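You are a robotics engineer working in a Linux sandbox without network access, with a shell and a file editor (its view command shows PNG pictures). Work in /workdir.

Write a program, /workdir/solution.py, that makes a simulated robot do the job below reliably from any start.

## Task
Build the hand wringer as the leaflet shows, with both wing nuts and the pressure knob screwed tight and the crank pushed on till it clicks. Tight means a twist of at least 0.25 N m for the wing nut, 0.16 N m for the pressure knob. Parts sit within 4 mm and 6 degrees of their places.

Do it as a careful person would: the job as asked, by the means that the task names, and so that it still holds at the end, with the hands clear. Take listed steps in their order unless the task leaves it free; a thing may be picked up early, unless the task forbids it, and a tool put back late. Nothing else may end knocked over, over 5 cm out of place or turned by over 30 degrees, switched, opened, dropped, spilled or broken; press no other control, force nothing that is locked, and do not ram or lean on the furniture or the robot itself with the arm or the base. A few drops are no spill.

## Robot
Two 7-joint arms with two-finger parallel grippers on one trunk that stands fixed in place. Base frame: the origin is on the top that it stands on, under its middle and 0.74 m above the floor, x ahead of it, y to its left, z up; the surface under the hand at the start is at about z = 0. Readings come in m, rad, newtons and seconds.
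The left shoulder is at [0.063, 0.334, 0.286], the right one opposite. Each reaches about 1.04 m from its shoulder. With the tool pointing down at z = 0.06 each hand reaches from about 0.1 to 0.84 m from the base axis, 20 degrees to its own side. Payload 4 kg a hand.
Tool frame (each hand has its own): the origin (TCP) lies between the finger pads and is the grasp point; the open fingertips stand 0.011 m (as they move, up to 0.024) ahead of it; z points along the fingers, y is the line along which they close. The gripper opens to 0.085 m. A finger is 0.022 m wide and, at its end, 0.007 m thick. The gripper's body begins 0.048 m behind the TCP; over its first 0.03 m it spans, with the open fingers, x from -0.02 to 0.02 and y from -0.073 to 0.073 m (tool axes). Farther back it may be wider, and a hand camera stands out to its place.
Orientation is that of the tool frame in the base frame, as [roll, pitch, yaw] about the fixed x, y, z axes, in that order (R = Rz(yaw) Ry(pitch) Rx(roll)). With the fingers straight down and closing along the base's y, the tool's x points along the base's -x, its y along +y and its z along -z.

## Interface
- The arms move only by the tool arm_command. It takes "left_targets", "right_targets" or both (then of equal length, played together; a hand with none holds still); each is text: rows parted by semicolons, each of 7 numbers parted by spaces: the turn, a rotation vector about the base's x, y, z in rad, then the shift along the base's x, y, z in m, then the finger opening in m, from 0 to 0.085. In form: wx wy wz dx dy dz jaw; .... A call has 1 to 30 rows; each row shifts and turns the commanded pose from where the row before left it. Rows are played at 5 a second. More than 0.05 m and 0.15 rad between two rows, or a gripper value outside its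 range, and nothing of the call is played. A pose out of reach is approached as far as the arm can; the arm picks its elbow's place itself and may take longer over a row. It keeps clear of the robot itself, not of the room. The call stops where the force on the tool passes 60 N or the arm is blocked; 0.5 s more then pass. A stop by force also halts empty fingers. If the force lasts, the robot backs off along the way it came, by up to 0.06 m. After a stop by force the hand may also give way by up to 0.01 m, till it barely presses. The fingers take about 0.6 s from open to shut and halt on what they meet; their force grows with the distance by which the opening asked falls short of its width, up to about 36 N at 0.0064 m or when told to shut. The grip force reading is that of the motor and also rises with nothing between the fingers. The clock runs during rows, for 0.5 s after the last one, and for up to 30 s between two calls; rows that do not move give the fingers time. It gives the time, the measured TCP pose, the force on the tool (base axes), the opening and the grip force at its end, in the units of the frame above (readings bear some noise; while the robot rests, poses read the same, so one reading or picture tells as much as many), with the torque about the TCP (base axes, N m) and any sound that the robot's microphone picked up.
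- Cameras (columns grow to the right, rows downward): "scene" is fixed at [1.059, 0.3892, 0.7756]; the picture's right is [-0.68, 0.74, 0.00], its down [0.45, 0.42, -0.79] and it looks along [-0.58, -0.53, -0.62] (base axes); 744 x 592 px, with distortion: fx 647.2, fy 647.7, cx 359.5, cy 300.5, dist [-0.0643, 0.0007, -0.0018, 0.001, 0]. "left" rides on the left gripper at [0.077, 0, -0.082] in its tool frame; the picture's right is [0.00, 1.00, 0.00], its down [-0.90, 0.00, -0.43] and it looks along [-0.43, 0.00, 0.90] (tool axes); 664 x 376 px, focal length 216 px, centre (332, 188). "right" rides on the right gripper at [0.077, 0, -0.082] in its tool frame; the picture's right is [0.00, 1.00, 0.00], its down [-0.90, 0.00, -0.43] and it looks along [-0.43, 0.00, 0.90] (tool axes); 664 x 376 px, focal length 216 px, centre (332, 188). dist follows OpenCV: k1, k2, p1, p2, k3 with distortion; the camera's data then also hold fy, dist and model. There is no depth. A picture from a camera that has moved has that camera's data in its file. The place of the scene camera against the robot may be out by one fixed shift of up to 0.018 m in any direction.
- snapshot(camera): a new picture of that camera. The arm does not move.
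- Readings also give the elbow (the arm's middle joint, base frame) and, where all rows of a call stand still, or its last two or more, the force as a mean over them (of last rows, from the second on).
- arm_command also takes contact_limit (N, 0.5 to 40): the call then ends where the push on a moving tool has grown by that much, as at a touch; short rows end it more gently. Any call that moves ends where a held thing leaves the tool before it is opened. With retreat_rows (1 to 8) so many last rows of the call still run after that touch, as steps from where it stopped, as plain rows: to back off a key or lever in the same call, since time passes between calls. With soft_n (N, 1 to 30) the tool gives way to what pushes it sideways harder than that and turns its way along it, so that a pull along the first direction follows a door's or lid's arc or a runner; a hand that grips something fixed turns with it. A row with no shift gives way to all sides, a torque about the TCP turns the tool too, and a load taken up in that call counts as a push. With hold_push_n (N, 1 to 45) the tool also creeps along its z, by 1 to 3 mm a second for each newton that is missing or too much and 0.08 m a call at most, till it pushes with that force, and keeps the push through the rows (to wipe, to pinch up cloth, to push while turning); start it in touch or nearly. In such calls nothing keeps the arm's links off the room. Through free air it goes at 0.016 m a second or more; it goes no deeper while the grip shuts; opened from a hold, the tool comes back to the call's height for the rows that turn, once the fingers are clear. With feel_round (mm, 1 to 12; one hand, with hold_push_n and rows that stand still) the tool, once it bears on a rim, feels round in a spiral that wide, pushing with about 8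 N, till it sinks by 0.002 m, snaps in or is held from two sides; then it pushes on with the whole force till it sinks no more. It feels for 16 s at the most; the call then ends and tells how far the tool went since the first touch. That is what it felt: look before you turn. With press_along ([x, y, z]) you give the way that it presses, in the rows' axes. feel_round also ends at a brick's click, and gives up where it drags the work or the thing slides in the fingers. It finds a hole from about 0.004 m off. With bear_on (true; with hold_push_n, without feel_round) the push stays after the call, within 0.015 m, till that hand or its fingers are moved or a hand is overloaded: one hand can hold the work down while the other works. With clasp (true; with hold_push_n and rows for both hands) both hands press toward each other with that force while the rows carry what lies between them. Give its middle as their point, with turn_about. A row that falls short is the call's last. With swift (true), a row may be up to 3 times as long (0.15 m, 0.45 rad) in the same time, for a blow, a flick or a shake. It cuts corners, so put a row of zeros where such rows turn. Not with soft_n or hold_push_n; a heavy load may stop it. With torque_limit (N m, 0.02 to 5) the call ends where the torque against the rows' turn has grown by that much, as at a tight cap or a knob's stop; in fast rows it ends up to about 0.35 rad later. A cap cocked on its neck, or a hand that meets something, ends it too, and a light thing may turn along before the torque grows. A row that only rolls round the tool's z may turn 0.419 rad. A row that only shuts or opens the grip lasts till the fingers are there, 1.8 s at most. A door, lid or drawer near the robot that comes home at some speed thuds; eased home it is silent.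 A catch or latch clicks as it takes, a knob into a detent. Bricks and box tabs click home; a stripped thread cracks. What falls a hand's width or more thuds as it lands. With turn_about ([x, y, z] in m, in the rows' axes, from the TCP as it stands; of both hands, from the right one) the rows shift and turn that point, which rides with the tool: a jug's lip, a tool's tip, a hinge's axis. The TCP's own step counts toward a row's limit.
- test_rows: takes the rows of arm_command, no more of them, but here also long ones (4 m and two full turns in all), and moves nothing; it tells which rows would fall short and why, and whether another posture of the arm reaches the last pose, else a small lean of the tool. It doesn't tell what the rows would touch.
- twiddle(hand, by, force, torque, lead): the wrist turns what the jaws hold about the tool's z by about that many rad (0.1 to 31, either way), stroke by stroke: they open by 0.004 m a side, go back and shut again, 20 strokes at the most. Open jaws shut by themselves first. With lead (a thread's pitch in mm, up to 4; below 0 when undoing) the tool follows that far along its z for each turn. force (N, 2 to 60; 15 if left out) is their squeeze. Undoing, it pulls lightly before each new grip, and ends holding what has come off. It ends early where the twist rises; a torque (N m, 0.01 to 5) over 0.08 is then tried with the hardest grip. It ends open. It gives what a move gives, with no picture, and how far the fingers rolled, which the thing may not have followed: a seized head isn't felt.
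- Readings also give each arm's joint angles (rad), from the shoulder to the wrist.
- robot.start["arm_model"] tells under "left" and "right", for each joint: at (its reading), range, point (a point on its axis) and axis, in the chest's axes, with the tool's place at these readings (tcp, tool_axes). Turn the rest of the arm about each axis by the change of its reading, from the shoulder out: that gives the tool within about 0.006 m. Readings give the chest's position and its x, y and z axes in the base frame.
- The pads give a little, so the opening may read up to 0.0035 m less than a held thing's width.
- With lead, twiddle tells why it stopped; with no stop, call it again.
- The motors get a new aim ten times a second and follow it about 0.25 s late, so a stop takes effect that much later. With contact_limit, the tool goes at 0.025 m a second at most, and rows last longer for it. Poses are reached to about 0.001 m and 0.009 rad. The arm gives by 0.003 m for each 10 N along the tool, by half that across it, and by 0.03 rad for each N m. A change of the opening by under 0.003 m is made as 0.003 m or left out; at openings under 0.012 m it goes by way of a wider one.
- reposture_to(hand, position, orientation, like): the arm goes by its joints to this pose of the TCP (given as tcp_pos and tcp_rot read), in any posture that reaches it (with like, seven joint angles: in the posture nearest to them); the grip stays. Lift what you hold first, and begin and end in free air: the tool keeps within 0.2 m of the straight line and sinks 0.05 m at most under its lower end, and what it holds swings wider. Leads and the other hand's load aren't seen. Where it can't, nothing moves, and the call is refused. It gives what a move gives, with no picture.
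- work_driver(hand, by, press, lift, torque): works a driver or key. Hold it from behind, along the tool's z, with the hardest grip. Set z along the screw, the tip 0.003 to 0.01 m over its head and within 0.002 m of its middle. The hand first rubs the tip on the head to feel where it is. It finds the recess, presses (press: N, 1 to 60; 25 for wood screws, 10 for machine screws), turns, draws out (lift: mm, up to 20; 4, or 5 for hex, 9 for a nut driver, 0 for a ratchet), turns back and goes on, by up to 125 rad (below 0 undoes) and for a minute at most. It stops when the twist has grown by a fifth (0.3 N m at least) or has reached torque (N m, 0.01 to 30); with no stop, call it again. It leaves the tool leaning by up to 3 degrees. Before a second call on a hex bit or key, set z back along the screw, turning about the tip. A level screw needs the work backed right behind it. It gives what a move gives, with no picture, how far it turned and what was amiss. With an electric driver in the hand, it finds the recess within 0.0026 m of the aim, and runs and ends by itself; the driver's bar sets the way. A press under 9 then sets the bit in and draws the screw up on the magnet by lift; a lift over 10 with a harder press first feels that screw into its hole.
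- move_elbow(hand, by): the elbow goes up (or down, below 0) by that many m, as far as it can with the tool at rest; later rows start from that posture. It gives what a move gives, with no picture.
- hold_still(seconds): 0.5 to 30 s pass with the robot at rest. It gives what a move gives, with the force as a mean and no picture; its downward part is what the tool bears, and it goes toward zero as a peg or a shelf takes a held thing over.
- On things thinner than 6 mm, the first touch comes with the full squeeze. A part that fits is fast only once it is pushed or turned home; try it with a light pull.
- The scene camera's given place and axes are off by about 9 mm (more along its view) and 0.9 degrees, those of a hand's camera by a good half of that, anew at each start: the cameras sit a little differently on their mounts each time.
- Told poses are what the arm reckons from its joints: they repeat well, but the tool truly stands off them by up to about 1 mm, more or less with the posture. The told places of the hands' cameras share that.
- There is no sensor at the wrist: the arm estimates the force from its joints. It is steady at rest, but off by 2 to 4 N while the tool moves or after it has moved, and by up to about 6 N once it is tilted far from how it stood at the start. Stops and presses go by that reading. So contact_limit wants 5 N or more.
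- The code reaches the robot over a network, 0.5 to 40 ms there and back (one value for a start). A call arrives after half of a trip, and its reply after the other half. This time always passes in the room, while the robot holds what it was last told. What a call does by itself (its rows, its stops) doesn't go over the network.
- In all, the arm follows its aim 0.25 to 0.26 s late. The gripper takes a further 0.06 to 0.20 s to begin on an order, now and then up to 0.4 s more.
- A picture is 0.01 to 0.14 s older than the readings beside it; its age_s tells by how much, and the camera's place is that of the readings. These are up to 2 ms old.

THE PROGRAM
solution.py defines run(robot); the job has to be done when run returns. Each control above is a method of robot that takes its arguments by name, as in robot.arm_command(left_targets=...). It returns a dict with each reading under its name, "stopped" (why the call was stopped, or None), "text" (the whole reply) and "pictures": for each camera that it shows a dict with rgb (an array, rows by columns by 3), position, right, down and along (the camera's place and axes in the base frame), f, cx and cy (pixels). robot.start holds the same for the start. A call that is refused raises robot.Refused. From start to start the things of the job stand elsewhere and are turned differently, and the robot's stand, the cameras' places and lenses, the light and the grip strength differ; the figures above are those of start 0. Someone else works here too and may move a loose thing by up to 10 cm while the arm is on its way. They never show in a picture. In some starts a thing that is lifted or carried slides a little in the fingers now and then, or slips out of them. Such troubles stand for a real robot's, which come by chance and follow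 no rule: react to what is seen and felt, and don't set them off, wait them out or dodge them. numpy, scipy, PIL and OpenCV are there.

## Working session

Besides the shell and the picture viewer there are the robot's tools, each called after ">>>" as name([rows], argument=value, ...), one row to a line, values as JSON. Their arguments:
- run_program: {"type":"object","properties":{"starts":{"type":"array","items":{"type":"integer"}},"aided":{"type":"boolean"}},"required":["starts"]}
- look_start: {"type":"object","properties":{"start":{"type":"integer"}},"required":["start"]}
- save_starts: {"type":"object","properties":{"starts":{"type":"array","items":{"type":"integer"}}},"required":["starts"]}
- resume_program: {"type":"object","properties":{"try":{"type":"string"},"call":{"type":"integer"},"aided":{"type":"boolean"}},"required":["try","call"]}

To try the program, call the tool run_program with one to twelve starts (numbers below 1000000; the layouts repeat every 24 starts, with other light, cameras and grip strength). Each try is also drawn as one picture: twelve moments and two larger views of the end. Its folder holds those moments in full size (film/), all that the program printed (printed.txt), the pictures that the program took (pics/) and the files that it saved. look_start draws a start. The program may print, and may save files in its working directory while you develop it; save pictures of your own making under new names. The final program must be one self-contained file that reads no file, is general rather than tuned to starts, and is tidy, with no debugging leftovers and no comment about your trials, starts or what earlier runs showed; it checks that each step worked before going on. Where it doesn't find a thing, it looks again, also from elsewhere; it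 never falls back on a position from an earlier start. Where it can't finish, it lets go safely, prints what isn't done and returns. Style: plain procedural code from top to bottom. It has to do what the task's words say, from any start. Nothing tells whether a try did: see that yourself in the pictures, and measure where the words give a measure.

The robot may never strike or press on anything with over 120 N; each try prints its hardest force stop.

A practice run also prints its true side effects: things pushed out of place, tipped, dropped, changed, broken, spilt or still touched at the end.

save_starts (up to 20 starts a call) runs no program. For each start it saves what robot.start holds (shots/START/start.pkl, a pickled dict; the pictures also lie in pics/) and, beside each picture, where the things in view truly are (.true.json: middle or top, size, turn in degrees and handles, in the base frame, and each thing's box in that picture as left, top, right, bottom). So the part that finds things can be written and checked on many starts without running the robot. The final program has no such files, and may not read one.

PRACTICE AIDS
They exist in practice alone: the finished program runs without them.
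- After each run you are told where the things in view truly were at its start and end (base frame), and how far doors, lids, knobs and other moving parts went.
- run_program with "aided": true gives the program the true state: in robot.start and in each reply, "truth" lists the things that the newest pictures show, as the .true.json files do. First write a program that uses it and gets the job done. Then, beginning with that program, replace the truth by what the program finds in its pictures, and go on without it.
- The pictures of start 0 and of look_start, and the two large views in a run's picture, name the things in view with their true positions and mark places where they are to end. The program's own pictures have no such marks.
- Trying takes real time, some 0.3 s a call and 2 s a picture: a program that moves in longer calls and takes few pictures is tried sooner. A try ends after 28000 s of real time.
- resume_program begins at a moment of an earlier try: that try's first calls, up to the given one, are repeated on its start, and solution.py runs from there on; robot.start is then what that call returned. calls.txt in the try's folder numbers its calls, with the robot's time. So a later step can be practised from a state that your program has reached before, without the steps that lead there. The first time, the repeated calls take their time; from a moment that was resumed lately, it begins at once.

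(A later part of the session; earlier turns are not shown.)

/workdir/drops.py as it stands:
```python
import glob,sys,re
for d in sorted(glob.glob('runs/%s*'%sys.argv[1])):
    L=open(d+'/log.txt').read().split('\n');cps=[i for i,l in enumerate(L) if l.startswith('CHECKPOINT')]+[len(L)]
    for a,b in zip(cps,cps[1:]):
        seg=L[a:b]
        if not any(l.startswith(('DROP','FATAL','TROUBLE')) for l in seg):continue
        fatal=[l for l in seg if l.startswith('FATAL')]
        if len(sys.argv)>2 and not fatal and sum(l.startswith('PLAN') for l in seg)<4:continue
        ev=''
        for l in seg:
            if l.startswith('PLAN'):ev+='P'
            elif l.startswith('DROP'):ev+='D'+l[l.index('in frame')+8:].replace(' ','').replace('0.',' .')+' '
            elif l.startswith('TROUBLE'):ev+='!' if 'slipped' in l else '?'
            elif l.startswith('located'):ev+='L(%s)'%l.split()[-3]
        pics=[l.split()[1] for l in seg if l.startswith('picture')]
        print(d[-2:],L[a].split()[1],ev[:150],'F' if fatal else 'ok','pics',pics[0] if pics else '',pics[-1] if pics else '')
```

>>> run_program(starts=[136,137,138,139,140,141,142,143,144,145,146,147], aided=true)

```text
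start 136: the program ran to its end; ended at 2848 s after 1219 calls; force stops 0; side effects: wr lower was dropped, not set down; wr spring was dropped, not set down; wr upper was dropped, not set down; wr board was dropped, not set down; picture: runs/036_start136/film.png
truly, at the start (base frame, m): drip pan middle [0.27, 0.117, 0.011], turned 179.0 degrees; lower bearing middle [0.408, -0.39, 0.013], turned 154.0 degrees; upper bearing middle [0.197, -0.45, 0.013], turned 175.0 degrees; lower bearing middle [0.398, -0.322, 0.013], turned -5.0 degrees; upper bearing middle [0.469, -0.334, 0.013], turned 169.0 degrees; lower roller middle [0.289, -0.535, 0.026], turned 79.0 degrees; upper roller middle [0.291, -0.617, 0.026], turned 79.0 degrees; leaf spring middle [0.278, 0.054, 0.01], turned 179.0 degrees; top bar middle [0.353, -0.8, 0.01], turned -137.0 degrees; wringer washer middle [0.461, -0.251, 0.017], turned 86.0 degrees; wringer washer middle [0.465, -0.197, 0.017], turned 86.0 degrees; feed board middle [0.261, -0.033, 0.006], turned 165.0 degrees; wing nut middle [0.193, -0.124, 0.011], turned -8.0 degrees; wing nut middle [0.473, 0.032, 0.011], turned -99.0 degrees; pressure knob middle [0.448, -0.098, 0.016], turned 98.0 degrees; wringer crank middle [0.391, 0.218, 0.012], turned 174.0 degrees
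truly, at the end (base frame, m): drip pan middle [0.275, -0.293, 0.027], turned 90.0 degrees; lower bearing middle [0.274, -0.179, 0.069], turned 90.0 degrees; upper bearing middle [0.275, -0.179, 0.127], turned -90.0 degrees; lower bearing middle [0.275, -0.403, 0.069], turned -90.0 degrees; upper bearing middle [0.275, -0.403, 0.126], turned -90.0 degrees; lower roller middle [0.275, -0.275, 0.078], turned -180.0 degrees; upper roller middle [0.276, -0.291, 0.118], turned 0.0 degrees; leaf spring middle [0.274, -0.291, 0.149], turned -90.0 degrees; top bar middle [0.275, -0.29, 0.175], turned 90.0 degrees; wringer washer middle [0.294, -0.401, 0.178], turned -80.0 degrees; wringer washer middle [0.257, -0.178, 0.178], turned -95.0 degrees; feed board middle [0.331, -0.29, 0.086], turned -90.0 degrees; wing nut middle [0.294, -0.402, 0.19], turned -115.0 degrees; wing nut middle [0.256, -0.178, 0.19], turned 129.0 degrees; pressure knob middle [0.275, -0.29, 0.185], turned 162.0 degrees; wringer crank middle [0.277, -0.11, 0.052], turned 0.0 degrees
Trying again: the lower bearing slipped out of the fingers.
Trying again: the lower roller slipped out of the fingers.
Trying again: the upper roller slipped out of the fingers.
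Trying again: the leaf spring slipped out of the fingers.
Trying again: the washer slipped out of the fingers.
Trying again: the pressure knob slipped out of the fingers.
Trying again: the feed board slipped out of the fingers.
Trying again: the crank slipped out of the fingers.
The wringer is built.

start 137: the program ran to its end; ended at 3559 s after 1385 calls; force stops 0; side effects: none; picture: runs/036_start137/film.png
truly, at the start (base frame, m): drip pan middle [0.166, 0.283, 0.011], turned -137.0 degrees; lower bearing middle [0.491, -0.243, 0.013], turned 46.0 degrees; upper bearing middle [0.568, -0.11, 0.013], turned 7.0 degrees; lower bearing middle [0.605, -0.056, 0.013], turned -174.0 degrees; upper bearing middle [0.56, -0.013, 0.013], turned 104.0 degrees; lower roller middle [0.582, -0.259, 0.026], turned 135.0 degrees; upper roller middle [0.651, -0.303, 0.026], turned 135.0 degrees; leaf spring middle [0.206, 0.2, 0.01], turned -134.0 degrees; top bar middle [0.787, -0.366, 0.01], turned -163.0 degrees; wringer washer middle [0.501, 0.04, 0.017], turned 138.0 degrees; wringer washer middle [0.461, 0.076, 0.017], turned 138.0 degrees; feed board middle [0.214, 0.017, 0.006], turned 43.0 degrees; wing nut middle [0.408, -0.007, 0.011], turned -176.0 degrees; wing nut middle [0.27, 0.175, 0.011], turned 19.0 degrees; pressure knob middle [0.24, 0.14, 0.017], turned 76.0 degrees; wringer crank middle [0.349, 0.221, 0.012], turned -97.0 degrees
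truly, at the end (base frame, m): drip pan middle [0.365, -0.117, 0.027], turned -45.0 degrees; lower bearing middle [0.286, -0.038, 0.069], turned 135.0 degrees; upper bearing middle [0.444, -0.196, 0.127], turned 135.0 degrees; lower bearing middle [0.444, -0.196, 0.069], turned -45.0 degrees; upper bearing middle [0.285, -0.038, 0.127], turned 135.0 degrees; lower roller middle [0.353, -0.106, 0.078], turned 45.0 degrees; upper roller middle [0.365, -0.119, 0.118], turned -135.0 degrees; leaf spring middle [0.365, -0.116, 0.149], turned -45.0 degrees; top bar middle [0.364, -0.116, 0.175], turned -45.0 degrees; feed board middle [0.385, -0.043, 0.116], turned 36.0 degrees; wing nut middle [0.457, -0.182, 0.19], turned -89.0 degrees; wing nut middle [0.272, -0.051, 0.19], turned 135.0 degrees; pressure knob middle [0.364, -0.116, 0.185], turned 159.0 degrees; wringer crank middle [0.238, 0.011, 0.052], turned 45.0 degrees; leaflet middle [0.366, -0.542, 0.133], turned 133.0 degrees
Trying again: the lower bearing slipped out of the fingers.
Trying again: the washer slipped out of the fingers.
Trying again: the wing nut slipped out of the fingers.
Trying again: the pressure knob slipped out of the fingers.
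Trying again: the feed board slipped out of the fingers.
FATAL too slow

start 138: the program ran to its end; ended at 3049 s after 1254 calls; force stops 0; side effects: wr lower was dropped, not set down; wr board was dropped, not set down; wr spring was dropped, not set down; wr pan was dropped, not set down; picture: runs/036_start138/film.png
truly, at the start (base frame, m): drip pan middle [0.408, 0.188, 0.011], turned 139.0 degrees; lower bearing middle [0.442, -0.475, 0.013], turned -135.0 degrees; upper bearing middle [0.543, -0.444, 0.013], turned 60.0 degrees; lower bearing middle [0.235, -0.483, 0.013], turned -81.0 degrees; upper bearing middle [0.443, -0.247, 0.013], turned -83.0 degrees; lower roller middle [0.35, -0.556, 0.026], turned 96.0 degrees; upper roller middle [0.375, -0.634, 0.026], turned 96.0 degrees; leaf spring middle [0.468, 0.061, 0.01], turned -176.0 degrees; top bar middle [0.431, -0.782, 0.01], turned 3.0 degrees; wringer washer middle [0.52, -0.368, 0.017], turned 77.0 degrees; wringer washer middle [0.532, -0.316, 0.017], turned 77.0 degrees; feed board middle [0.338, -0.028, 0.006], turned -175.0 degrees; wing nut middle [0.561, -0.174, 0.011], turned -128.0 degrees; wing nut middle [0.192, -0.16, 0.011], turned -2.0 degrees; pressure knob middle [0.363, -0.015, 0.028], turned -152.0 degrees; wringer crank middle [0.548, -0.036, 0.012], turned -109.0 degrees
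truly, at the end (base frame, m): drip pan middle [0.326, -0.29, 0.027], turned 90.0 degrees; lower bearing middle [0.326, -0.179, 0.069], turned 90.0 degrees; upper bearing middle [0.325, -0.178, 0.126], turned 90.0 degrees; lower bearing middle [0.325, -0.403, 0.069], turned -90.0 degrees; upper bearing middle [0.325, -0.402, 0.127], turned -90.0 degrees; lower roller middle [0.325, -0.275, 0.078], turned 180.0 degrees; upper roller middle [0.324, -0.292, 0.118], turned 0.0 degrees; leaf spring middle [0.326, -0.29, 0.149], turned -90.0 degrees; top bar middle [0.325, -0.29, 0.175], turned 90.0 degrees; wringer washer middle [0.306, -0.178, 0.178], turned 142.0 degrees; wringer washer middle [0.344, -0.402, 0.178], turned -46.0 degrees; feed board middle [0.381, -0.29, 0.086], turned -90.0 degrees; wing nut middle [0.306, -0.178, 0.19], turned 120.0 degrees; wing nut middle [0.344, -0.402, 0.19], turned 65.0 degrees; pressure knob middle [0.325, -0.29, 0.185], turned -85.0 degrees; wringer crank middle [0.325, -0.11, 0.052], turned 0.0 degrees
Trying again: the drip pan slipped out of the fingers.
Trying again: the lower bearing slipped out of the fingers.
Trying again: the lower roller slipped out of the fingers.
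Trying again: the upper roller slipped out of the fingers.
Trying again: the upper bearing slipped out of the fingers.
Trying again: the leaf spring slipped out of the fingers.
Trying again: the washer slipped out of the fingers.
Trying again: the washer slipped out of the fingers.
Trying again: the wing nut slipped out of the fingers.
Trying again: the pressure knob slipped out of the fingers.
Trying again: the feed board slipped out of the fingers.
The wringer is built.

start 139: the program ran to its end; ended at 687 s after 202 calls; force stops 0; side effects: wr low0 on the floor; picture: runs/036_start139/film.png
truly, at the start (base frame, m): drip pan middle [0.124, 0.208, 0.011], turned 52.0 degrees; lower bearing middle [0.694, -0.138, 0.013], turned 117.0 degrees; upper bearing middle [0.485, -0.052, 0.013], turned 39.0 degrees; lower bearing middle [0.602, -0.054, 0.013], turned 51.0 degrees; upper bearing middle [0.272, 0.024, 0.013], turned -82.0 degrees; lower roller middle [0.569, -0.307, 0.026], turned 131.0 degrees; upper roller middle [0.634, -0.356, 0.026], turned 131.0 degrees; leaf spring middle [0.168, 0.107, 0.01], turned -130.0 degrees; top bar middle [0.768, -0.465, 0.01], turned -132.0 degrees; wringer washer middle [0.523, 0.014, 0.017], turned 126.0 degrees; wringer washer middle [0.491, 0.058, 0.017], turned 126.0 degrees; feed board middle [0.197, 0.05, 0.006], turned -136.0 degrees; wing nut middle [0.213, -0.028, 0.011], turned -167.0 degrees; wing nut middle [0.432, -0.019, 0.011], turned 110.0 degrees; pressure knob middle [0.584, 0.027, 0.017], turned 111.0 degrees; wringer crank middle [0.359, 0.23, 0.012], turned -153.0 degrees
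truly, at the end (base frame, m): drip pan middle [0.401, -0.152, 0.027], turned 135.0 degrees; lower bearing middle [0.834, 0.044, -0.727], turned -157.0 degrees; upper bearing middle [0.485, -0.052, 0.013], turned 39.0 degrees; lower bearing middle [0.602, -0.054, 0.013], turned 51.0 degrees; upper bearing middle [0.272, 0.024, 0.013], turned -82.0 degrees; lower roller middle [0.569, -0.307, 0.026], turned 131.0 degrees; upper roller middle [0.634, -0.356, 0.026], turned 131.0 degrees; leaf spring middle [0.168, 0.107, 0.01], turned -130.0 degrees; top bar middle [0.768, -0.465, 0.01], turned -132.0 degrees; wringer washer middle [0.523, 0.014, 0.017], turned 126.0 degrees; wringer washer middle [0.491, 0.058, 0.017], turned 126.0 degrees; feed board middle [0.197, 0.05, 0.006], turned -136.0 degrees; wing nut middle [0.213, -0.028, 0.011], turned -167.0 degrees; wing nut middle [0.432, -0.019, 0.011], turned 110.0 degrees; pressure knob middle [0.584, 0.027, 0.017], turned 111.0 degrees; wringer crank middle [0.359, 0.23, 0.012], turned -153.0 degrees
Trying again: the lower bearing slipped out of the fingers.
Stopped: the lower bearing wasn't found again. Not done: lower bearing, lower bearing, lower roller, upper roller, upper bearing, upper bearing, leaf spring, top bar, washer, washer, wing nut, wing nut, pressure knob, feed board, crank.

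start 140: the program ran to its end; ended at 3234 s after 1302 calls; force stops 0; side effects: none; picture: runs/036_start140/film.png
truly, at the start (base frame, m): drip pan middle [0.406, 0.192, 0.011], turned -19.0 degrees; lower bearing middle [0.634, -0.33, 0.013], turned 98.0 degrees; upper bearing middle [0.56, -0.523, 0.013], turned -163.0 degrees; lower bearing middle [0.497, -0.304, 0.013], turned -114.0 degrees; upper bearing middle [0.508, -0.236, 0.013], turned -106.0 degrees; lower roller middle [0.367, -0.431, 0.026], turned 88.0 degrees; upper roller middle [0.381, -0.511, 0.026], turned 88.0 degrees; leaf spring middle [0.238, 0.099, 0.01], turned -88.0 degrees; top bar middle [0.368, -0.745, 0.01], turned 121.0 degrees; wringer washer middle [0.586, -0.227, 0.017], turned 85.0 degrees; wringer washer middle [0.59, -0.173, 0.017], turned 85.0 degrees; feed board middle [0.414, 0.044, 0.006], turned -156.0 degrees; wing nut middle [0.509, -0.143, 0.011], turned -163.0 degrees; wing nut middle [0.45, -0.066, 0.011], turned 80.0 degrees; pressure knob middle [0.601, -0.036, 0.025], turned 138.0 degrees; wringer crank middle [0.572, -0.341, 0.012], turned -93.0 degrees
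truly, at the end (base frame, m): drip pan middle [0.375, -0.237, 0.027], turned 90.0 degrees; lower bearing middle [0.376, -0.129, 0.069], turned 90.0 degrees; upper bearing middle [0.375, -0.128, 0.127], turned 90.0 degrees; lower bearing middle [0.375, -0.352, 0.069], turned 90.0 degrees; upper bearing middle [0.375, -0.352, 0.126], turned -90.0 degrees; lower roller middle [0.375, -0.225, 0.078], turned 0.0 degrees; upper roller middle [0.374, -0.242, 0.117], turned -180.0 degrees; leaf spring middle [0.376, -0.241, 0.149], turned -90.0 degrees; top bar middle [0.375, -0.239, 0.175], turned -90.0 degrees; wringer washer middle [0.356, -0.128, 0.178], turned -18.0 degrees; wringer washer middle [0.394, -0.352, 0.178], turned -26.0 degrees; feed board middle [0.431, -0.24, 0.086], turned -90.0 degrees; wing nut middle [0.356, -0.128, 0.19], turned -151.0 degrees; wing nut middle [0.394, -0.352, 0.19], turned -97.0 degrees; pressure knob middle [0.375, -0.239, 0.185], turned -129.0 degrees; wringer crank middle [0.374, -0.06, 0.052], turned 180.0 degrees
Trying again: the drip pan slipped out of the fingers.
Trying again: the lower roller slipped out of the fingers.
Trying again: the upper roller slipped out of the fingers.
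Trying again: the washer slipped out of the fingers.
Trying again: the washer slipped out of the fingers.
Trying again: the wing nut slipped out of the fingers.
Trying again: the wing nut slipped out of the fingers.
Trying again: the pressure knob slipped out of the fingers.
The wringer is built.

start 141: the program ran to its end; ended at 2465 s after 1059 calls; force stops 0; side effects: none; picture: runs/036_start141/film.png
truly, at the start (base frame, m): drip pan middle [0.171, 0.233, 0.011], turned -108.0 degrees; lower bearing middle [0.43, -0.364, 0.013], turned 142.0 degrees; upper bearing middle [0.467, -0.108, 0.013], turned -131.0 degrees; lower bearing middle [0.321, 0.027, 0.013], turned 138.0 degrees; upper bearing middle [0.558, -0.191, 0.013], turned 75.0 degrees; lower roller middle [0.598, -0.296, 0.026], turned 137.0 degrees; upper roller middle [0.668, -0.338, 0.026], turned 137.0 degrees; leaf spring middle [0.163, 0.085, 0.01], turned -135.0 degrees; top bar middle [0.698, -0.447, 0.01], turned -143.0 degrees; wringer washer middle [0.464, 0.01, 0.017], turned 128.0 degrees; wringer washer middle [0.431, 0.053, 0.017], turned 128.0 degrees; feed board middle [0.198, 0.028, 0.006], turned -135.0 degrees; wing nut middle [0.246, -0.043, 0.011], turned -145.0 degrees; wing nut middle [0.543, -0.123, 0.011], turned 6.0 degrees; pressure knob middle [0.291, -0.023, 0.017], turned 146.0 degrees; wringer crank middle [0.308, 0.171, 0.012], turned -85.0 degrees
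truly, at the end (base frame, m): drip pan middle [0.364, -0.187, 0.027], turned -45.0 degrees; lower bearing middle [0.285, -0.109, 0.069], turned 135.0 degrees; upper bearing middle [0.444, -0.267, 0.126], turned 135.0 degrees; lower bearing middle [0.444, -0.267, 0.069], turned -45.0 degrees; upper bearing middle [0.286, -0.109, 0.127], turned 135.0 degrees; lower roller middle [0.354, -0.177, 0.078], turned 45.0 degrees; upper roller middle [0.366, -0.188, 0.118], turned -135.0 degrees; leaf spring middle [0.365, -0.19, 0.149], turned -45.0 degrees; top bar middle [0.364, -0.187, 0.175], turned 135.0 degrees; wringer washer middle [0.457, -0.253, 0.178], turned -53.0 degrees; wringer washer middle [0.272, -0.121, 0.178], turned 23.0 degrees; feed board middle [0.403, -0.148, 0.086], turned -45.0 degrees; wing nut middle [0.457, -0.253, 0.19], turned -81.0 degrees; wing nut middle [0.272, -0.122, 0.19], turned 124.0 degrees; pressure knob middle [0.364, -0.187, 0.185], turned -151.0 degrees; wringer crank middle [0.238, -0.059, 0.052], turned 45.0 degrees
Trying again: the drip pan slipped out of the fingers.
Trying again: the upper bearing slipped out of the fingers.
Trying again: the left hand found no way to its goal.
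Trying again: the washer slipped out of the fingers.
Trying again: the crank slipped out of the fingers.
Trying again: the crank slipped out of the fingers.
The wringer is built.

start 142: the program ran to its end; ended at 3148 s after 1294 calls; force stops 0; side effects: wr high0 on the floor; picture: runs/036_start142/film.png
truly, at the start (base frame, m): drip pan middle [0.32, 0.187, 0.011], turned 1.0 degrees; lower bearing middle [0.313, -0.19, 0.013], turned 97.0 degrees; upper bearing middle [0.255, -0.423, 0.013], turned -63.0 degrees; lower bearing middle [0.347, -0.304, 0.013], turned 136.0 degrees; upper bearing middle [0.323, -0.364, 0.013], turned -76.0 degrees; lower roller middle [0.243, -0.489, 0.026], turned 90.0 degrees; upper roller middle [0.26, -0.569, 0.026], turned 90.0 degrees; leaf spring middle [0.225, 0.095, 0.01], turned -180.0 degrees; top bar middle [0.256, -0.693, 0.01], turned -157.0 degrees; wringer washer middle [0.404, -0.19, 0.017], turned 91.0 degrees; wringer washer middle [0.403, -0.136, 0.017], turned 91.0 degrees; feed board middle [0.212, 0.031, 0.006], turned 177.0 degrees; wing nut middle [0.317, -0.11, 0.011], turned -37.0 degrees; wing nut middle [0.108, -0.047, 0.011], turned 154.0 degrees; pressure knob middle [0.276, 0.037, 0.028], turned 48.0 degrees; wringer crank middle [0.096, 0.163, 0.012], turned -156.0 degrees
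truly, at the end (base frame, m): drip pan middle [0.174, -0.241, 0.027], turned 90.0 degrees; lower bearing middle [0.176, -0.129, 0.069], turned -90.0 degrees; lower bearing middle [0.175, -0.353, 0.069], turned 90.0 degrees; upper bearing middle [0.175, -0.353, 0.127], turned -90.0 degrees; lower roller middle [0.175, -0.225, 0.078], turned 180.0 degrees; upper roller middle [0.174, -0.242, 0.118], turned 180.0 degrees; leaf spring middle [0.176, -0.238, 0.146], turned -90.0 degrees; top bar middle [0.174, -0.24, 0.175], turned -90.0 degrees; wringer washer middle [0.337, -0.215, 0.001], turned 55.0 degrees; wringer washer middle [0.403, -0.136, 0.017], turned 91.0 degrees; feed board middle [0.231, -0.24, 0.086], turned 90.0 degrees; wing nut middle [0.156, -0.128, 0.187], turned 153.0 degrees; wing nut middle [0.194, -0.352, 0.188], turned 104.0 degrees; pressure knob middle [0.174, -0.24, 0.185], turned 14.0 degrees; wringer crank middle [0.176, -0.06, 0.052], turned 0.0 degrees; roller rest middle [0.261, -0.539, 0.008], turned 94.0 degrees
Trying again: the drip pan slipped out of the fingers.
Trying again: the upper roller slipped out of the fingers.
Trying again: the upper bearing slipped out of the fingers.
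FATAL the upper bearing wasn't found again
Trying again: the leaf spring slipped out of the fingers.
Trying again: the top bar slipped out of the fingers.
Trying again: the washer slipped out of the fingers.
Trying again: the washer slipped out of the fingers.
FATAL no grip was found that moves the washer
FATAL no grip was found that moves the washer

start 143: the program ran to its end; ended at 2346 s after 1031 calls; force stops 0; side effects: none; picture: runs/036_start143/film.png
truly, at the start (base frame, m): drip pan middle [0.385, 0.152, 0.011], turned 2.0 degrees; lower bearing middle [0.361, -0.376, 0.013], turned -3.0 degrees; upper bearing middle [0.479, -0.38, 0.013], turned -15.0 degrees; lower bearing middle [0.34, -0.284, 0.013], turned -42.0 degrees; upper bearing middle [0.436, -0.464, 0.013], turned 113.0 degrees; lower roller middle [0.205, -0.535, 0.026], turned 101.0 degrees; upper roller middle [0.237, -0.61, 0.026], turned 101.0 degrees; leaf spring middle [0.335, 0.039, 0.01], turned 176.0 degrees; top bar middle [0.307, -0.777, 0.01], turned -2.0 degrees; wringer washer middle [0.452, -0.275, 0.017], turned 105.0 degrees; wringer washer middle [0.439, -0.222, 0.017], turned 105.0 degrees; feed board middle [0.26, -0.02, 0.006], turned -180.0 degrees; wing nut middle [0.068, -0.163, 0.011], turned -82.0 degrees; wing nut middle [0.443, -0.087, 0.011], turned -167.0 degrees; pressure knob middle [0.316, -0.093, 0.017], turned -109.0 degrees; wringer crank middle [0.187, 0.113, 0.012], turned -179.0 degrees
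truly, at the end (base frame, m): drip pan middle [0.225, -0.289, 0.027], turned 90.0 degrees; lower bearing middle [0.226, -0.179, 0.069], turned 90.0 degrees; upper bearing middle [0.225, -0.179, 0.127], turned -90.0 degrees; lower bearing middle [0.225, -0.403, 0.069], turned -90.0 degrees; upper bearing middle [0.225, -0.403, 0.127], turned 90.0 degrees; lower roller middle [0.225, -0.275, 0.078], turned 0.0 degrees; upper roller middle [0.225, -0.292, 0.118], turned 0.0 degrees; leaf spring middle [0.225, -0.291, 0.149], turned -90.0 degrees; top bar middle [0.225, -0.29, 0.175], turned 90.0 degrees; wringer washer middle [0.243, -0.402, 0.178], turned 39.0 degrees; feed board middle [0.281, -0.29, 0.086], turned -90.0 degrees; wing nut middle [0.244, -0.402, 0.19], turned -108.0 degrees; wing nut middle [0.206, -0.178, 0.19], turned -43.0 degrees; pressure knob middle [0.225, -0.29, 0.185], turned -57.0 degrees; wringer crank middle [0.226, -0.11, 0.052], turned 0.0 degrees; roller rest middle [0.226, -0.566, 0.008], turned 110.0 degrees
Trying again: the lower bearing slipped out of the fingers.
Trying again: the upper roller slipped out of the fingers.
Trying again: the upper bearing slipped out of the fingers.
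Trying again: the leaf spring slipped out of the fingers.
Trying again: the washer slipped out of the fingers.
Trying again: the crank slipped out of the fingers.
The wringer is built.

start 144: the program ran to its end; ended at 3254 s after 1350 calls; force stops 0; side effects: none; picture: runs/036_start144/film.png
truly, at the start (base frame, m): drip pan middle [0.475, 0.198, 0.011], turned 157.0 degrees; lower bearing middle [0.453, -0.41, 0.013], turned 70.0 degrees; upper bearing middle [0.571, -0.595, 0.013], turned 24.0 degrees; lower bearing middle [0.369, -0.457, 0.013], turned -27.0 degrees; upper bearing middle [0.548, -0.53, 0.013], turned 165.0 degrees; lower roller middle [0.364, -0.537, 0.026], turned 93.0 degrees; upper roller middle [0.386, -0.616, 0.026], turned 93.0 degrees; leaf spring middle [0.372, 0.064, 0.01], turned 178.0 degrees; top bar middle [0.356, -0.77, 0.01], turned 15.0 degrees; wringer washer middle [0.559, -0.277, 0.017], turned 89.0 degrees; wringer washer middle [0.56, -0.223, 0.017], turned 89.0 degrees; feed board middle [0.312, -0.044, 0.006], turned -162.0 degrees; wing nut middle [0.497, -0.148, 0.011], turned 93.0 degrees; wing nut middle [0.49, -0.345, 0.011], turned 140.0 degrees; pressure knob middle [0.47, -0.253, 0.017], turned 14.0 degrees; wringer crank middle [0.56, 0.022, 0.012], turned 163.0 degrees
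truly, at the end (base frame, m): drip pan middle [0.325, -0.289, 0.027], turned -90.0 degrees; lower bearing middle [0.325, -0.402, 0.069], turned -90.0 degrees; upper bearing middle [0.325, -0.178, 0.127], turned 90.0 degrees; lower bearing middle [0.326, -0.179, 0.069], turned -90.0 degrees; upper bearing middle [0.325, -0.402, 0.127], turned -90.0 degrees; lower roller middle [0.325, -0.273, 0.078], turned 0.0 degrees; upper roller middle [0.324, -0.292, 0.118], turned 0.0 degrees; leaf spring middle [0.326, -0.291, 0.149], turned 90.0 degrees; top bar middle [0.325, -0.291, 0.175], turned 90.0 degrees; wringer washer middle [0.306, -0.178, 0.178], turned -75.0 degrees; feed board middle [0.382, -0.289, 0.086], turned 90.0 degrees; wing nut middle [0.306, -0.178, 0.19], turned -54.0 degrees; wing nut middle [0.344, -0.402, 0.19], turned -102.0 degrees; pressure knob middle [0.325, -0.291, 0.185], turned 103.0 degrees; wringer crank middle [0.326, -0.108, 0.052], turned 0.0 degrees; leaflet middle [0.082, -0.622, 0.133], turned 84.0 degrees
Trying again: the drip pan slipped out of the fingers.
Trying again: the drip pan slipped out of the fingers.
Trying again: the lower bearing slipped out of the fingers.
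Trying again: the lower bearing slipped out of the fingers.
Trying again: the lower roller slipped out of the fingers.
Trying again: the upper roller slipped out of the fingers.
Trying again: the upper bearing slipped out of the fingers.
Trying again: the leaf spring slipped out of the fingers.
Trying again: the top bar slipped out of the fingers.
Trying again: the washer slipped out of the fingers.
Trying again: the pressure knob slipped out of the fingers.
The wringer is built.

start 145: the program ran to its end; ended at 2436 s after 1076 calls; force stops 0; side effects: none; picture: runs/036_start145/film.png
truly, at the start (base frame, m): drip pan middle [0.245, 0.255, 0.011], turned 3.0 degrees; lower bearing middle [0.438, -0.158, 0.013], turned 4.0 degrees; upper bearing middle [0.521, -0.302, 0.013], turned -55.0 degrees; lower bearing middle [0.461, -0.514, 0.013], turned -168.0 degrees; upper bearing middle [0.434, -0.242, 0.013], turned 26.0 degrees; lower roller middle [0.27, -0.527, 0.026], turned 100.0 degrees; upper roller middle [0.301, -0.603, 0.026], turned 100.0 degrees; leaf spring middle [0.298, 0.071, 0.01], turned 175.0 degrees; top bar middle [0.258, -0.791, 0.01], turned -147.0 degrees; wringer washer middle [0.513, -0.183, 0.017], turned 91.0 degrees; wringer washer middle [0.512, -0.129, 0.017], turned 91.0 degrees; feed board middle [0.283, -0.02, 0.006], turned 12.0 degrees; wing nut middle [0.358, -0.419, 0.011], turned -10.0 degrees; wing nut middle [0.491, 0.012, 0.011], turned -124.0 degrees; pressure knob middle [0.481, -0.411, 0.017], turned -14.0 degrees; wringer crank middle [0.439, 0.178, 0.012], turned -139.0 degrees
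truly, at the end (base frame, m): drip pan middle [0.276, -0.241, 0.027], turned 90.0 degrees; lower bearing middle [0.275, -0.353, 0.069], turned -90.0 degrees; upper bearing middle [0.275, -0.129, 0.127], turned 90.0 degrees; lower bearing middle [0.276, -0.129, 0.069], turned -90.0 degrees; upper bearing middle [0.275, -0.353, 0.126], turned -90.0 degrees; lower roller middle [0.276, -0.225, 0.078], turned 0.0 degrees; upper roller middle [0.274, -0.242, 0.117], turned -179.0 degrees; leaf spring middle [0.276, -0.242, 0.149], turned 90.0 degrees; top bar middle [0.275, -0.24, 0.175], turned -90.0 degrees; wringer washer middle [0.295, -0.352, 0.178], turned -38.0 degrees; wringer washer middle [0.256, -0.128, 0.178], turned -113.0 degrees; feed board middle [0.331, -0.24, 0.086], turned -90.0 degrees; wing nut middle [0.294, -0.352, 0.19], turned 68.0 degrees; wing nut middle [0.256, -0.128, 0.19], turned -57.0 degrees; pressure knob middle [0.275, -0.24, 0.185], turned -70.0 degrees; wringer crank middle [0.274, -0.06, 0.052], turned 180.0 degrees
Trying again: the upper roller slipped out of the fingers.
Trying again: the upper bearing slipped out of the fingers.
Trying again: the upper bearing slipped out of the fingers.
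Trying again: the washer slipped out of the fingers.
Trying again: the pressure knob slipped out of the fingers.
Trying again: the feed board slipped out of the fingers.
The wringer is built.

start 146: the program ran to its end; ended at 831 s after 286 calls; force stops 0; side effects: wr low0 on the floor; picture: runs/036_start146/film.png
truly, at the start (base frame, m): drip pan middle [0.46, 0.195, 0.011], turned 176.0 degrees; lower bearing middle [0.449, -0.283, 0.013], turned 174.0 degrees; upper bearing middle [0.516, -0.476, 0.013], turned -103.0 degrees; lower bearing middle [0.447, -0.382, 0.013], turned -99.0 degrees; upper bearing middle [0.56, -0.551, 0.013], turned -142.0 degrees; lower roller middle [0.31, -0.511, 0.026], turned 102.0 degrees; upper roller middle [0.343, -0.586, 0.026], turned 102.0 degrees; leaf spring middle [0.328, 0.047, 0.01], turned -179.0 degrees; top bar middle [0.408, -0.717, 0.01], turned 175.0 degrees; wringer washer middle [0.54, -0.312, 0.017], turned 85.0 degrees; wringer washer middle [0.545, -0.258, 0.017], turned 85.0 degrees; feed board middle [0.324, -0.012, 0.006], turned 179.0 degrees; wing nut middle [0.404, -0.103, 0.011], turned -4.0 degrees; wing nut middle [0.504, -0.031, 0.011], turned 84.0 degrees; pressure knob middle [0.308, -0.118, 0.017], turned 24.0 degrees; wringer crank middle [0.461, -0.189, 0.012], turned 131.0 degrees
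truly, at the end (base frame, m): drip pan middle [0.324, -0.291, 0.027], turned -90.0 degrees; lower bearing middle [0.755, -0.592, -0.727], turned 56.0 degrees; upper bearing middle [0.516, -0.476, 0.013], turned -103.0 degrees; lower bearing middle [0.325, -0.402, 0.069], turned 91.0 degrees; upper bearing middle [0.56, -0.551, 0.013], turned -142.0 degrees; lower roller middle [0.31, -0.511, 0.026], turned 102.0 degrees; upper roller middle [0.343, -0.586, 0.026], turned 102.0 degrees; leaf spring middle [0.328, 0.047, 0.01], turned -179.0 degrees; top bar middle [0.408, -0.717, 0.01], turned 175.0 degrees; wringer washer middle [0.54, -0.312, 0.017], turned 85.0 degrees; wringer washer middle [0.545, -0.258, 0.017], turned 85.0 degrees; feed board middle [0.324, -0.012, 0.006], turned 179.0 degrees; wing nut middle [0.404, -0.103, 0.011], turned -4.0 degrees; wing nut middle [0.504, -0.031, 0.011], turned 84.0 degrees; pressure knob middle [0.308, -0.118, 0.017], turned 24.0 degrees; wringer crank middle [0.461, -0.189, 0.012], turned 131.0 degrees
Trying again: the drip pan slipped out of the fingers.
Trying again: the lower bearing slipped out of the fingers.
Trying again: the lower bearing slipped out of the fingers.
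Stopped: the lower bearing wasn't found again. Not done: lower bearing, lower roller, upper roller, upper bearing, upper bearing, leaf spring, top bar, washer, washer, wing nut, wing nut, pressure knob, feed board, crank.

start 147: the program ran to its end; ended at 790 s after 290 calls; force stops 0; side effects: none; picture: runs/036_start147/film.png
truly, at the start (base frame, m): drip pan middle [0.279, 0.227, 0.011], turned -18.0 degrees; lower bearing middle [0.438, -0.159, 0.013], turned 102.0 degrees; upper bearing middle [0.473, -0.446, 0.013], turned -7.0 degrees; lower bearing middle [0.22, -0.389, 0.013], turned -97.0 degrees; upper bearing middle [0.428, -0.078, 0.013], turned 158.0 degrees; lower roller middle [0.393, -0.539, 0.026], turned 90.0 degrees; upper roller middle [0.41, -0.619, 0.026], turned 90.0 degrees; leaf spring middle [0.275, 0.072, 0.01], turned -169.0 degrees; top bar middle [0.254, -0.802, 0.01], turned 82.0 degrees; wringer washer middle [0.462, -0.372, 0.017], turned 84.0 degrees; wringer washer middle [0.468, -0.318, 0.017], turned 84.0 degrees; feed board middle [0.337, -0.012, 0.006], turned -177.0 degrees; wing nut middle [0.537, -0.203, 0.011], turned -82.0 degrees; wing nut middle [0.521, -0.139, 0.011], turned 25.0 degrees; pressure knob middle [0.345, -0.09, 0.017], turned 51.0 degrees; wringer crank middle [0.56, 0.022, 0.012], turned 38.0 degrees
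truly, at the end (base frame, m): drip pan middle [0.326, -0.289, 0.027], turned -90.0 degrees; lower bearing middle [0.325, -0.401, 0.069], turned 90.0 degrees; upper bearing middle [0.332, -0.542, 0.017], turned -89.0 degrees; lower bearing middle [0.325, -0.178, 0.069], turned 90.0 degrees; upper bearing middle [0.428, -0.078, 0.013], turned 158.0 degrees; lower roller middle [0.436, -0.339, 0.02], turned 177.0 degrees; upper roller middle [0.41, -0.619, 0.026], turned 90.0 degrees; leaf spring middle [0.275, 0.072, 0.01], turned -169.0 degrees; top bar middle [0.254, -0.802, 0.01], turned 82.0 degrees; wringer washer middle [0.459, -0.394, 0.006], turned 69.0 degrees; wringer washer middle [0.493, -0.323, 0.017], turned 88.0 degrees; feed board middle [0.337, -0.012, 0.006], turned -177.0 degrees; wing nut middle [0.537, -0.203, 0.011], turned -82.0 degrees; wing nut middle [0.521, -0.139, 0.011], turned 25.0 degrees; pressure knob middle [0.345, -0.09, 0.017], turned 51.0 degrees; wringer crank middle [0.56, 0.022, 0.012], turned 38.0 degrees
Trying again: the drip pan slipped out of the fingers.
Trying again: the lower roller slipped out of the fingers.
Stopped: no grip was found that moves the lower roller. Not done: lower roller, upper roller, upper bearing, upper bearing, leaf spring, top bar, washer, washer, wing nut, wing nut, pressure knob, feed board, crank.
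```

```bash
cd /workdir; python3 drops.py 036 x | cut -c1-210; echo; grep -H "^DROP" runs/036_*/log.txt runs/025_*/log.txt | grep bearing | sed 's/runs\///; s/\/log.txt:DROP//' | cut -c1-130; grep -c "^DROP" runs/036_*/log.txt | cut -d: -f2 | tr '\n' ' '
```

```text
36 1 PD[- .001- .116 .29] !L(1.19)L(1.29)PPP ok pics 24 45
36 13 PPD[ .214 .21 .123] !PPP ok pics 173 199
37 1 PD[ .12- .13 .21] !L(1.05)L(1.01)PPP ok pics 26 47
37 13 PD[ .095 .166 .089] !PPP ok pics 136 158
37 14 PD[ .023 .081 .256] !L(0.19)L(0.18)L(0.75)L(0.73)L(0.91)L(0.91)L(0.92)L(0.91)L(0.92)L(0.92)L(0.84)L(0.92)L(0.88)L(0.90)L(0.85)L(0.92)L(0.88)L(0.92) F pics 159 250
38 1 PD[- .091- .199 .284] !PPPP ok pics 28 43
38 11 PD[- .173 .182 .106] !PPPPPP ok pics 144 167
38 13 PD[ .121 .161 .084] !L(0.83)L(1.14)PL(0.82)L(1.16)PP ok pics 174 211
39 1 PD[ .227- .195 .153] !L(0.39)L(0.34)L(0.71)L(0.80)L(0.53)L(0.56)L(0.53) F pics 24 59
40 0 PD[ .066 .196 .227] !L(0.83)L(0.83)PL(0.80)L(0.96)PPL(0.69)L(0.60)L(0.78)L(0.89)PPL(0.93)L(0.74)P ok pics 18 85
40 13 PD[ .226 .203 .114] !PPP ok pics 208 231
41 9 PD[ .132- .046 .164] !PPPP ok pics 97 124
42 6 PD[ .088- .03 .218] !L(0.14)L(0.25)L(0.05) F pics 87 103
42 9 PD[ .158- .106 .184] !PPPPP!L(0.67)L(0.75) F pics 131 180
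42 10  F pics 181 182
43 15 PPD[- .027 .207 .078] !PPP ok pics 161 180
44 5 PD[- .003- .106 .237] !PPPP ok pics 130 146
44 9 PD[ .023- .104 .255] !PPP ok pics 173 200
44 13 PD[ .148 .044 .115] !PPP ok pics 219 242
45 5 PD[ .006- .116 .283] !PPP ok pics 52 68
45 13 PD[ .205- .158 .158] !PPP ok pics 131 154
46 2 PPPD[ .101- .01 .152] !L(0.42)L(0.74)L(0.47)L(0.60) F pics 47 70
47 3 PD[ .063- .08 .279] !L(1.38)L(1.32)L(1.34)L(1.37) F pics 45 66

036_start136 lower bearing 5.3 tilt 16 [ 0.272 -0.406  0.29 ] in frame [-0.001 -0.116  0.29 ]
036_start137 lower bearing 6.8 tilt 22 [ 0.541 -0.125  0.21 ] in frame [ 0.12 -0.13  0.21]
036_start138 lower bearing 3.5 tilt 18 [ 0.234 -0.49   0.284] in frame [-0.091 -0.199  0.284]
036_start138 upper bearing 3.5 tilt 0 [ 0.325 -0.403  0.286] in frame [-0.    -0.112  0.286]
036_start139 lower bearing 3.4 tilt 24 [ 0.697 -0.129  0.153] in frame [ 0.227 -0.195  0.153]
036_start141 upper bearing 5.1 tilt 49 [ 0.268 -0.103  0.244] in frame [-0.007  0.128  0.244]
036_start142 upper bearing 4.0 tilt 0 [ 0.262 -0.27   0.218] in frame [ 0.088 -0.03   0.218]
036_start143 lower bearing 3.2 tilt 51 [ 0.347 -0.368  0.102] in frame [ 0.123 -0.077  0.102]
036_start143 upper bearing 4.3 tilt 0 [ 0.225 -0.402  0.186] in frame [ 0.    -0.112  0.186]
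036_start144 lower bearing 3.0 tilt 0 [ 0.326 -0.401  0.286] in frame [ 0.    -0.112  0.286]
036_start144 lower bearing 1.9 tilt 0 [ 0.369 -0.456  0.283] in frame [ 0.043 -0.167  0.283]
036_start144 upper bearing 8.0 tilt 19 [ 0.322 -0.395  0.237] in frame [-0.003 -0.106  0.237]
036_start145 upper bearing 4.6 tilt 20 [ 0.282 -0.356  0.283] in frame [ 0.006 -0.116  0.283]
036_start145 upper bearing 6.7 tilt 0 [ 0.455 -0.213  0.159] in frame [0.181 0.025 0.159]
036_start146 lower bearing 4.9 tilt 42 [ 0.34  -0.407  0.276] in frame [ 0.015 -0.118  0.276]
036_start146 lower bearing 8.7 tilt 38 [ 0.426 -0.299  0.152] in frame [ 0.101 -0.01   0.152]
025_start112 lower bearing 8.6 tilt 30 [ 0.359 -0.322  0.164] in frame [ 0.085 -0.032  0.164]
025_start112 upper bearing 3.4 tilt 38 [ 0.183 -0.45   0.217] in frame [-0.091 -0.159  0.217]
025_start113 lower bearing 7.7 tilt 54 [ 0.541 -0.115  0.216] in frame [ 0.127 -0.124  0.216]
025_start114 lower bearing 7.5 tilt 53 [ 0.314 -0.387  0.242] in frame [-0.012 -0.096  0.242]
025_start114 upper bearing 2.7 tilt 0 [ 0.325 -0.178  0.236] in frame [0.    0.112 0.236]
025_start116 upper bearing 4.1 tilt 0 [ 0.376 -0.351  0.236] in frame [-0.    -0.112  0.236]
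025_start117 lower bearing 3.6 tilt 36 [0.307 0.009 0.219] in frame [0.099 0.18  0.219]
025_start117 lower bearing 3.4 tilt 41 [ 0.423 -0.379  0.215] in frame [-0.093 -0.177  0.215]
025_start118 lower bearing 6.5 tilt 0 [ 0.176 -0.352  0.186] in frame [ 0.    -0.112  0.186]
025_start119 upper bearing 1.2 tilt 0 [ 0.436 -0.464  0.152] in frame [ 0.211 -0.174  0.152]
025_start119 upper bearing 2.3 tilt 22 [ 0.473 -0.385  0.103] in frame [ 0.248 -0.095  0.104]
025_start120 upper bearing 3.5 tilt 48 [ 0.549 -0.548  0.16 ] in frame [ 0.225 -0.257  0.161]
025_start121 lower bearing 4.4 tilt 0 [ 0.275 -0.127  0.236] in frame [0.    0.112 0.236]
025_start122 upper bearing 5.2 tilt 38 [ 0.332 -0.413  0.241] in frame [ 0.009 -0.123  0.241]
025_start122 upper bearing 6.5 tilt 0 [ 0.495 -0.31   0.19 ] in frame [ 0.172 -0.018  0.19 ]
8 5 11 1 8 4 6 6 9 5 3 2 
```

```bash
cd /workdir; ls; wc -l src/*; cat build.sh; cat res.py
```

```text
build.sh
c0.py
dev.py
drops.py
e.py
e1.py
e2.py
e3.py
ed.py
errs.py
exp.sh
f1.pkl
f1.py
f2.pkl
f2.py
f3.pkl
f3.py
f4.pkl
f4.py
f5.py
fit0.py
geo.py
lefts.py
lib0.py
m_frame.py
m_parts.py
mont.py
old_head.py
pics
psim.sh
res.py
runs
seg.sh
shots
show.sh
sim.py
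slips.py
solution.py
src
stack.py
start0
t1.py
t10.py
t11.py
t12.py
t13.py
t14.py
t15.py
t16.py
t17.py
t18.py
t19.py
t2.py
t20.py
t21.py
t22.py
t23.py
t24.py
t25.py
t26.py
t27.py
t28.py
t29.py
t3.py
t30.py
t31.py
t32.py
t33.py
t34.py
t35.py
t36.py
t37.py
t38.py
t4.py
t40.py
t41.py
t42.py
t43.py
t44.py
t45.py
t46.py
t47.py
t48.py
t49.py
t5.py
t50.py
t51.py
t52.py
t53.py
t54.py
t55.py
t6.py
t7.py
t8.py
t9.py
tr.py
v
x0.py
x1.py
x2.py
zoom.py
   308 src/a_head.py
   310 src/b_motion.py
   365 src/c_sight.py
   303 src/d_survey.py
   143 src/d_tumble.py
   388 src/e_plan.py
   576 src/f_hands.py
    38 src/y_run.py
    69 src/z_dev.py
  2500 total
#!/bin/bash
# build.sh [final | path/to/Sxx.pkl]
cd /workdir
if [ "$1" = final ]; then cat src/[a-y]_*.py | grep -v '# DEV$' | sed 's/# FINAL //' > solution.py; else cat src/*.py > solution.py; fi
if [ -f "$1" ]; then python3 -c "
import pickle;b=open('$1','rb').read();print('call',pickle.loads(b)['calls']);open('solution.py','a').write('RESUME = %r\n'%b)"; fi
python3 -c "import ast;ast.parse(open('solution.py').read())" && wc -l solution.py
# res.py RUN:CHECKPOINT:FIRST:LAST[:flag] ... embeds several checkpoints in the dev build
import sys,os,pickle,glob,re
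os.system('./build.sh >/dev/null');R={}
for a in sys.argv[1:]:
    run,cp,first,last,*flags=a.split(':')
    S=pickle.load(open(glob.glob(f'runs/{run}*/S%02d.pkl'%int(cp))[0],'rb'))
    m=[l.split() for l in open(glob.glob(f'runs/{run}*/log.txt')[0]) if l.startswith(f'CHECKPOINT {int(cp)} ')][0]
    S.update(step=int(first),last=int(last),mishaps=[],drop=None)
    for t in S['things']:
        t.pop('baffling',None)
        if t['kind']=='roller rest':t.setdefault('usual',1.2)
    for f in flags:
        if f.startswith('lost='):
            [t for t in S['things'] if t['kind']==f[5:].replace('_',' ') and not t.get('fitted')][0]['lost']=True
        else:S[f.replace('_',' ')]=True
    R[float(m[5])]=pickle.dumps(S);print(run,'call',S['calls'],'clock',m[5])
open('solution.py','a').write('RESUME = %r\n'%R)
```

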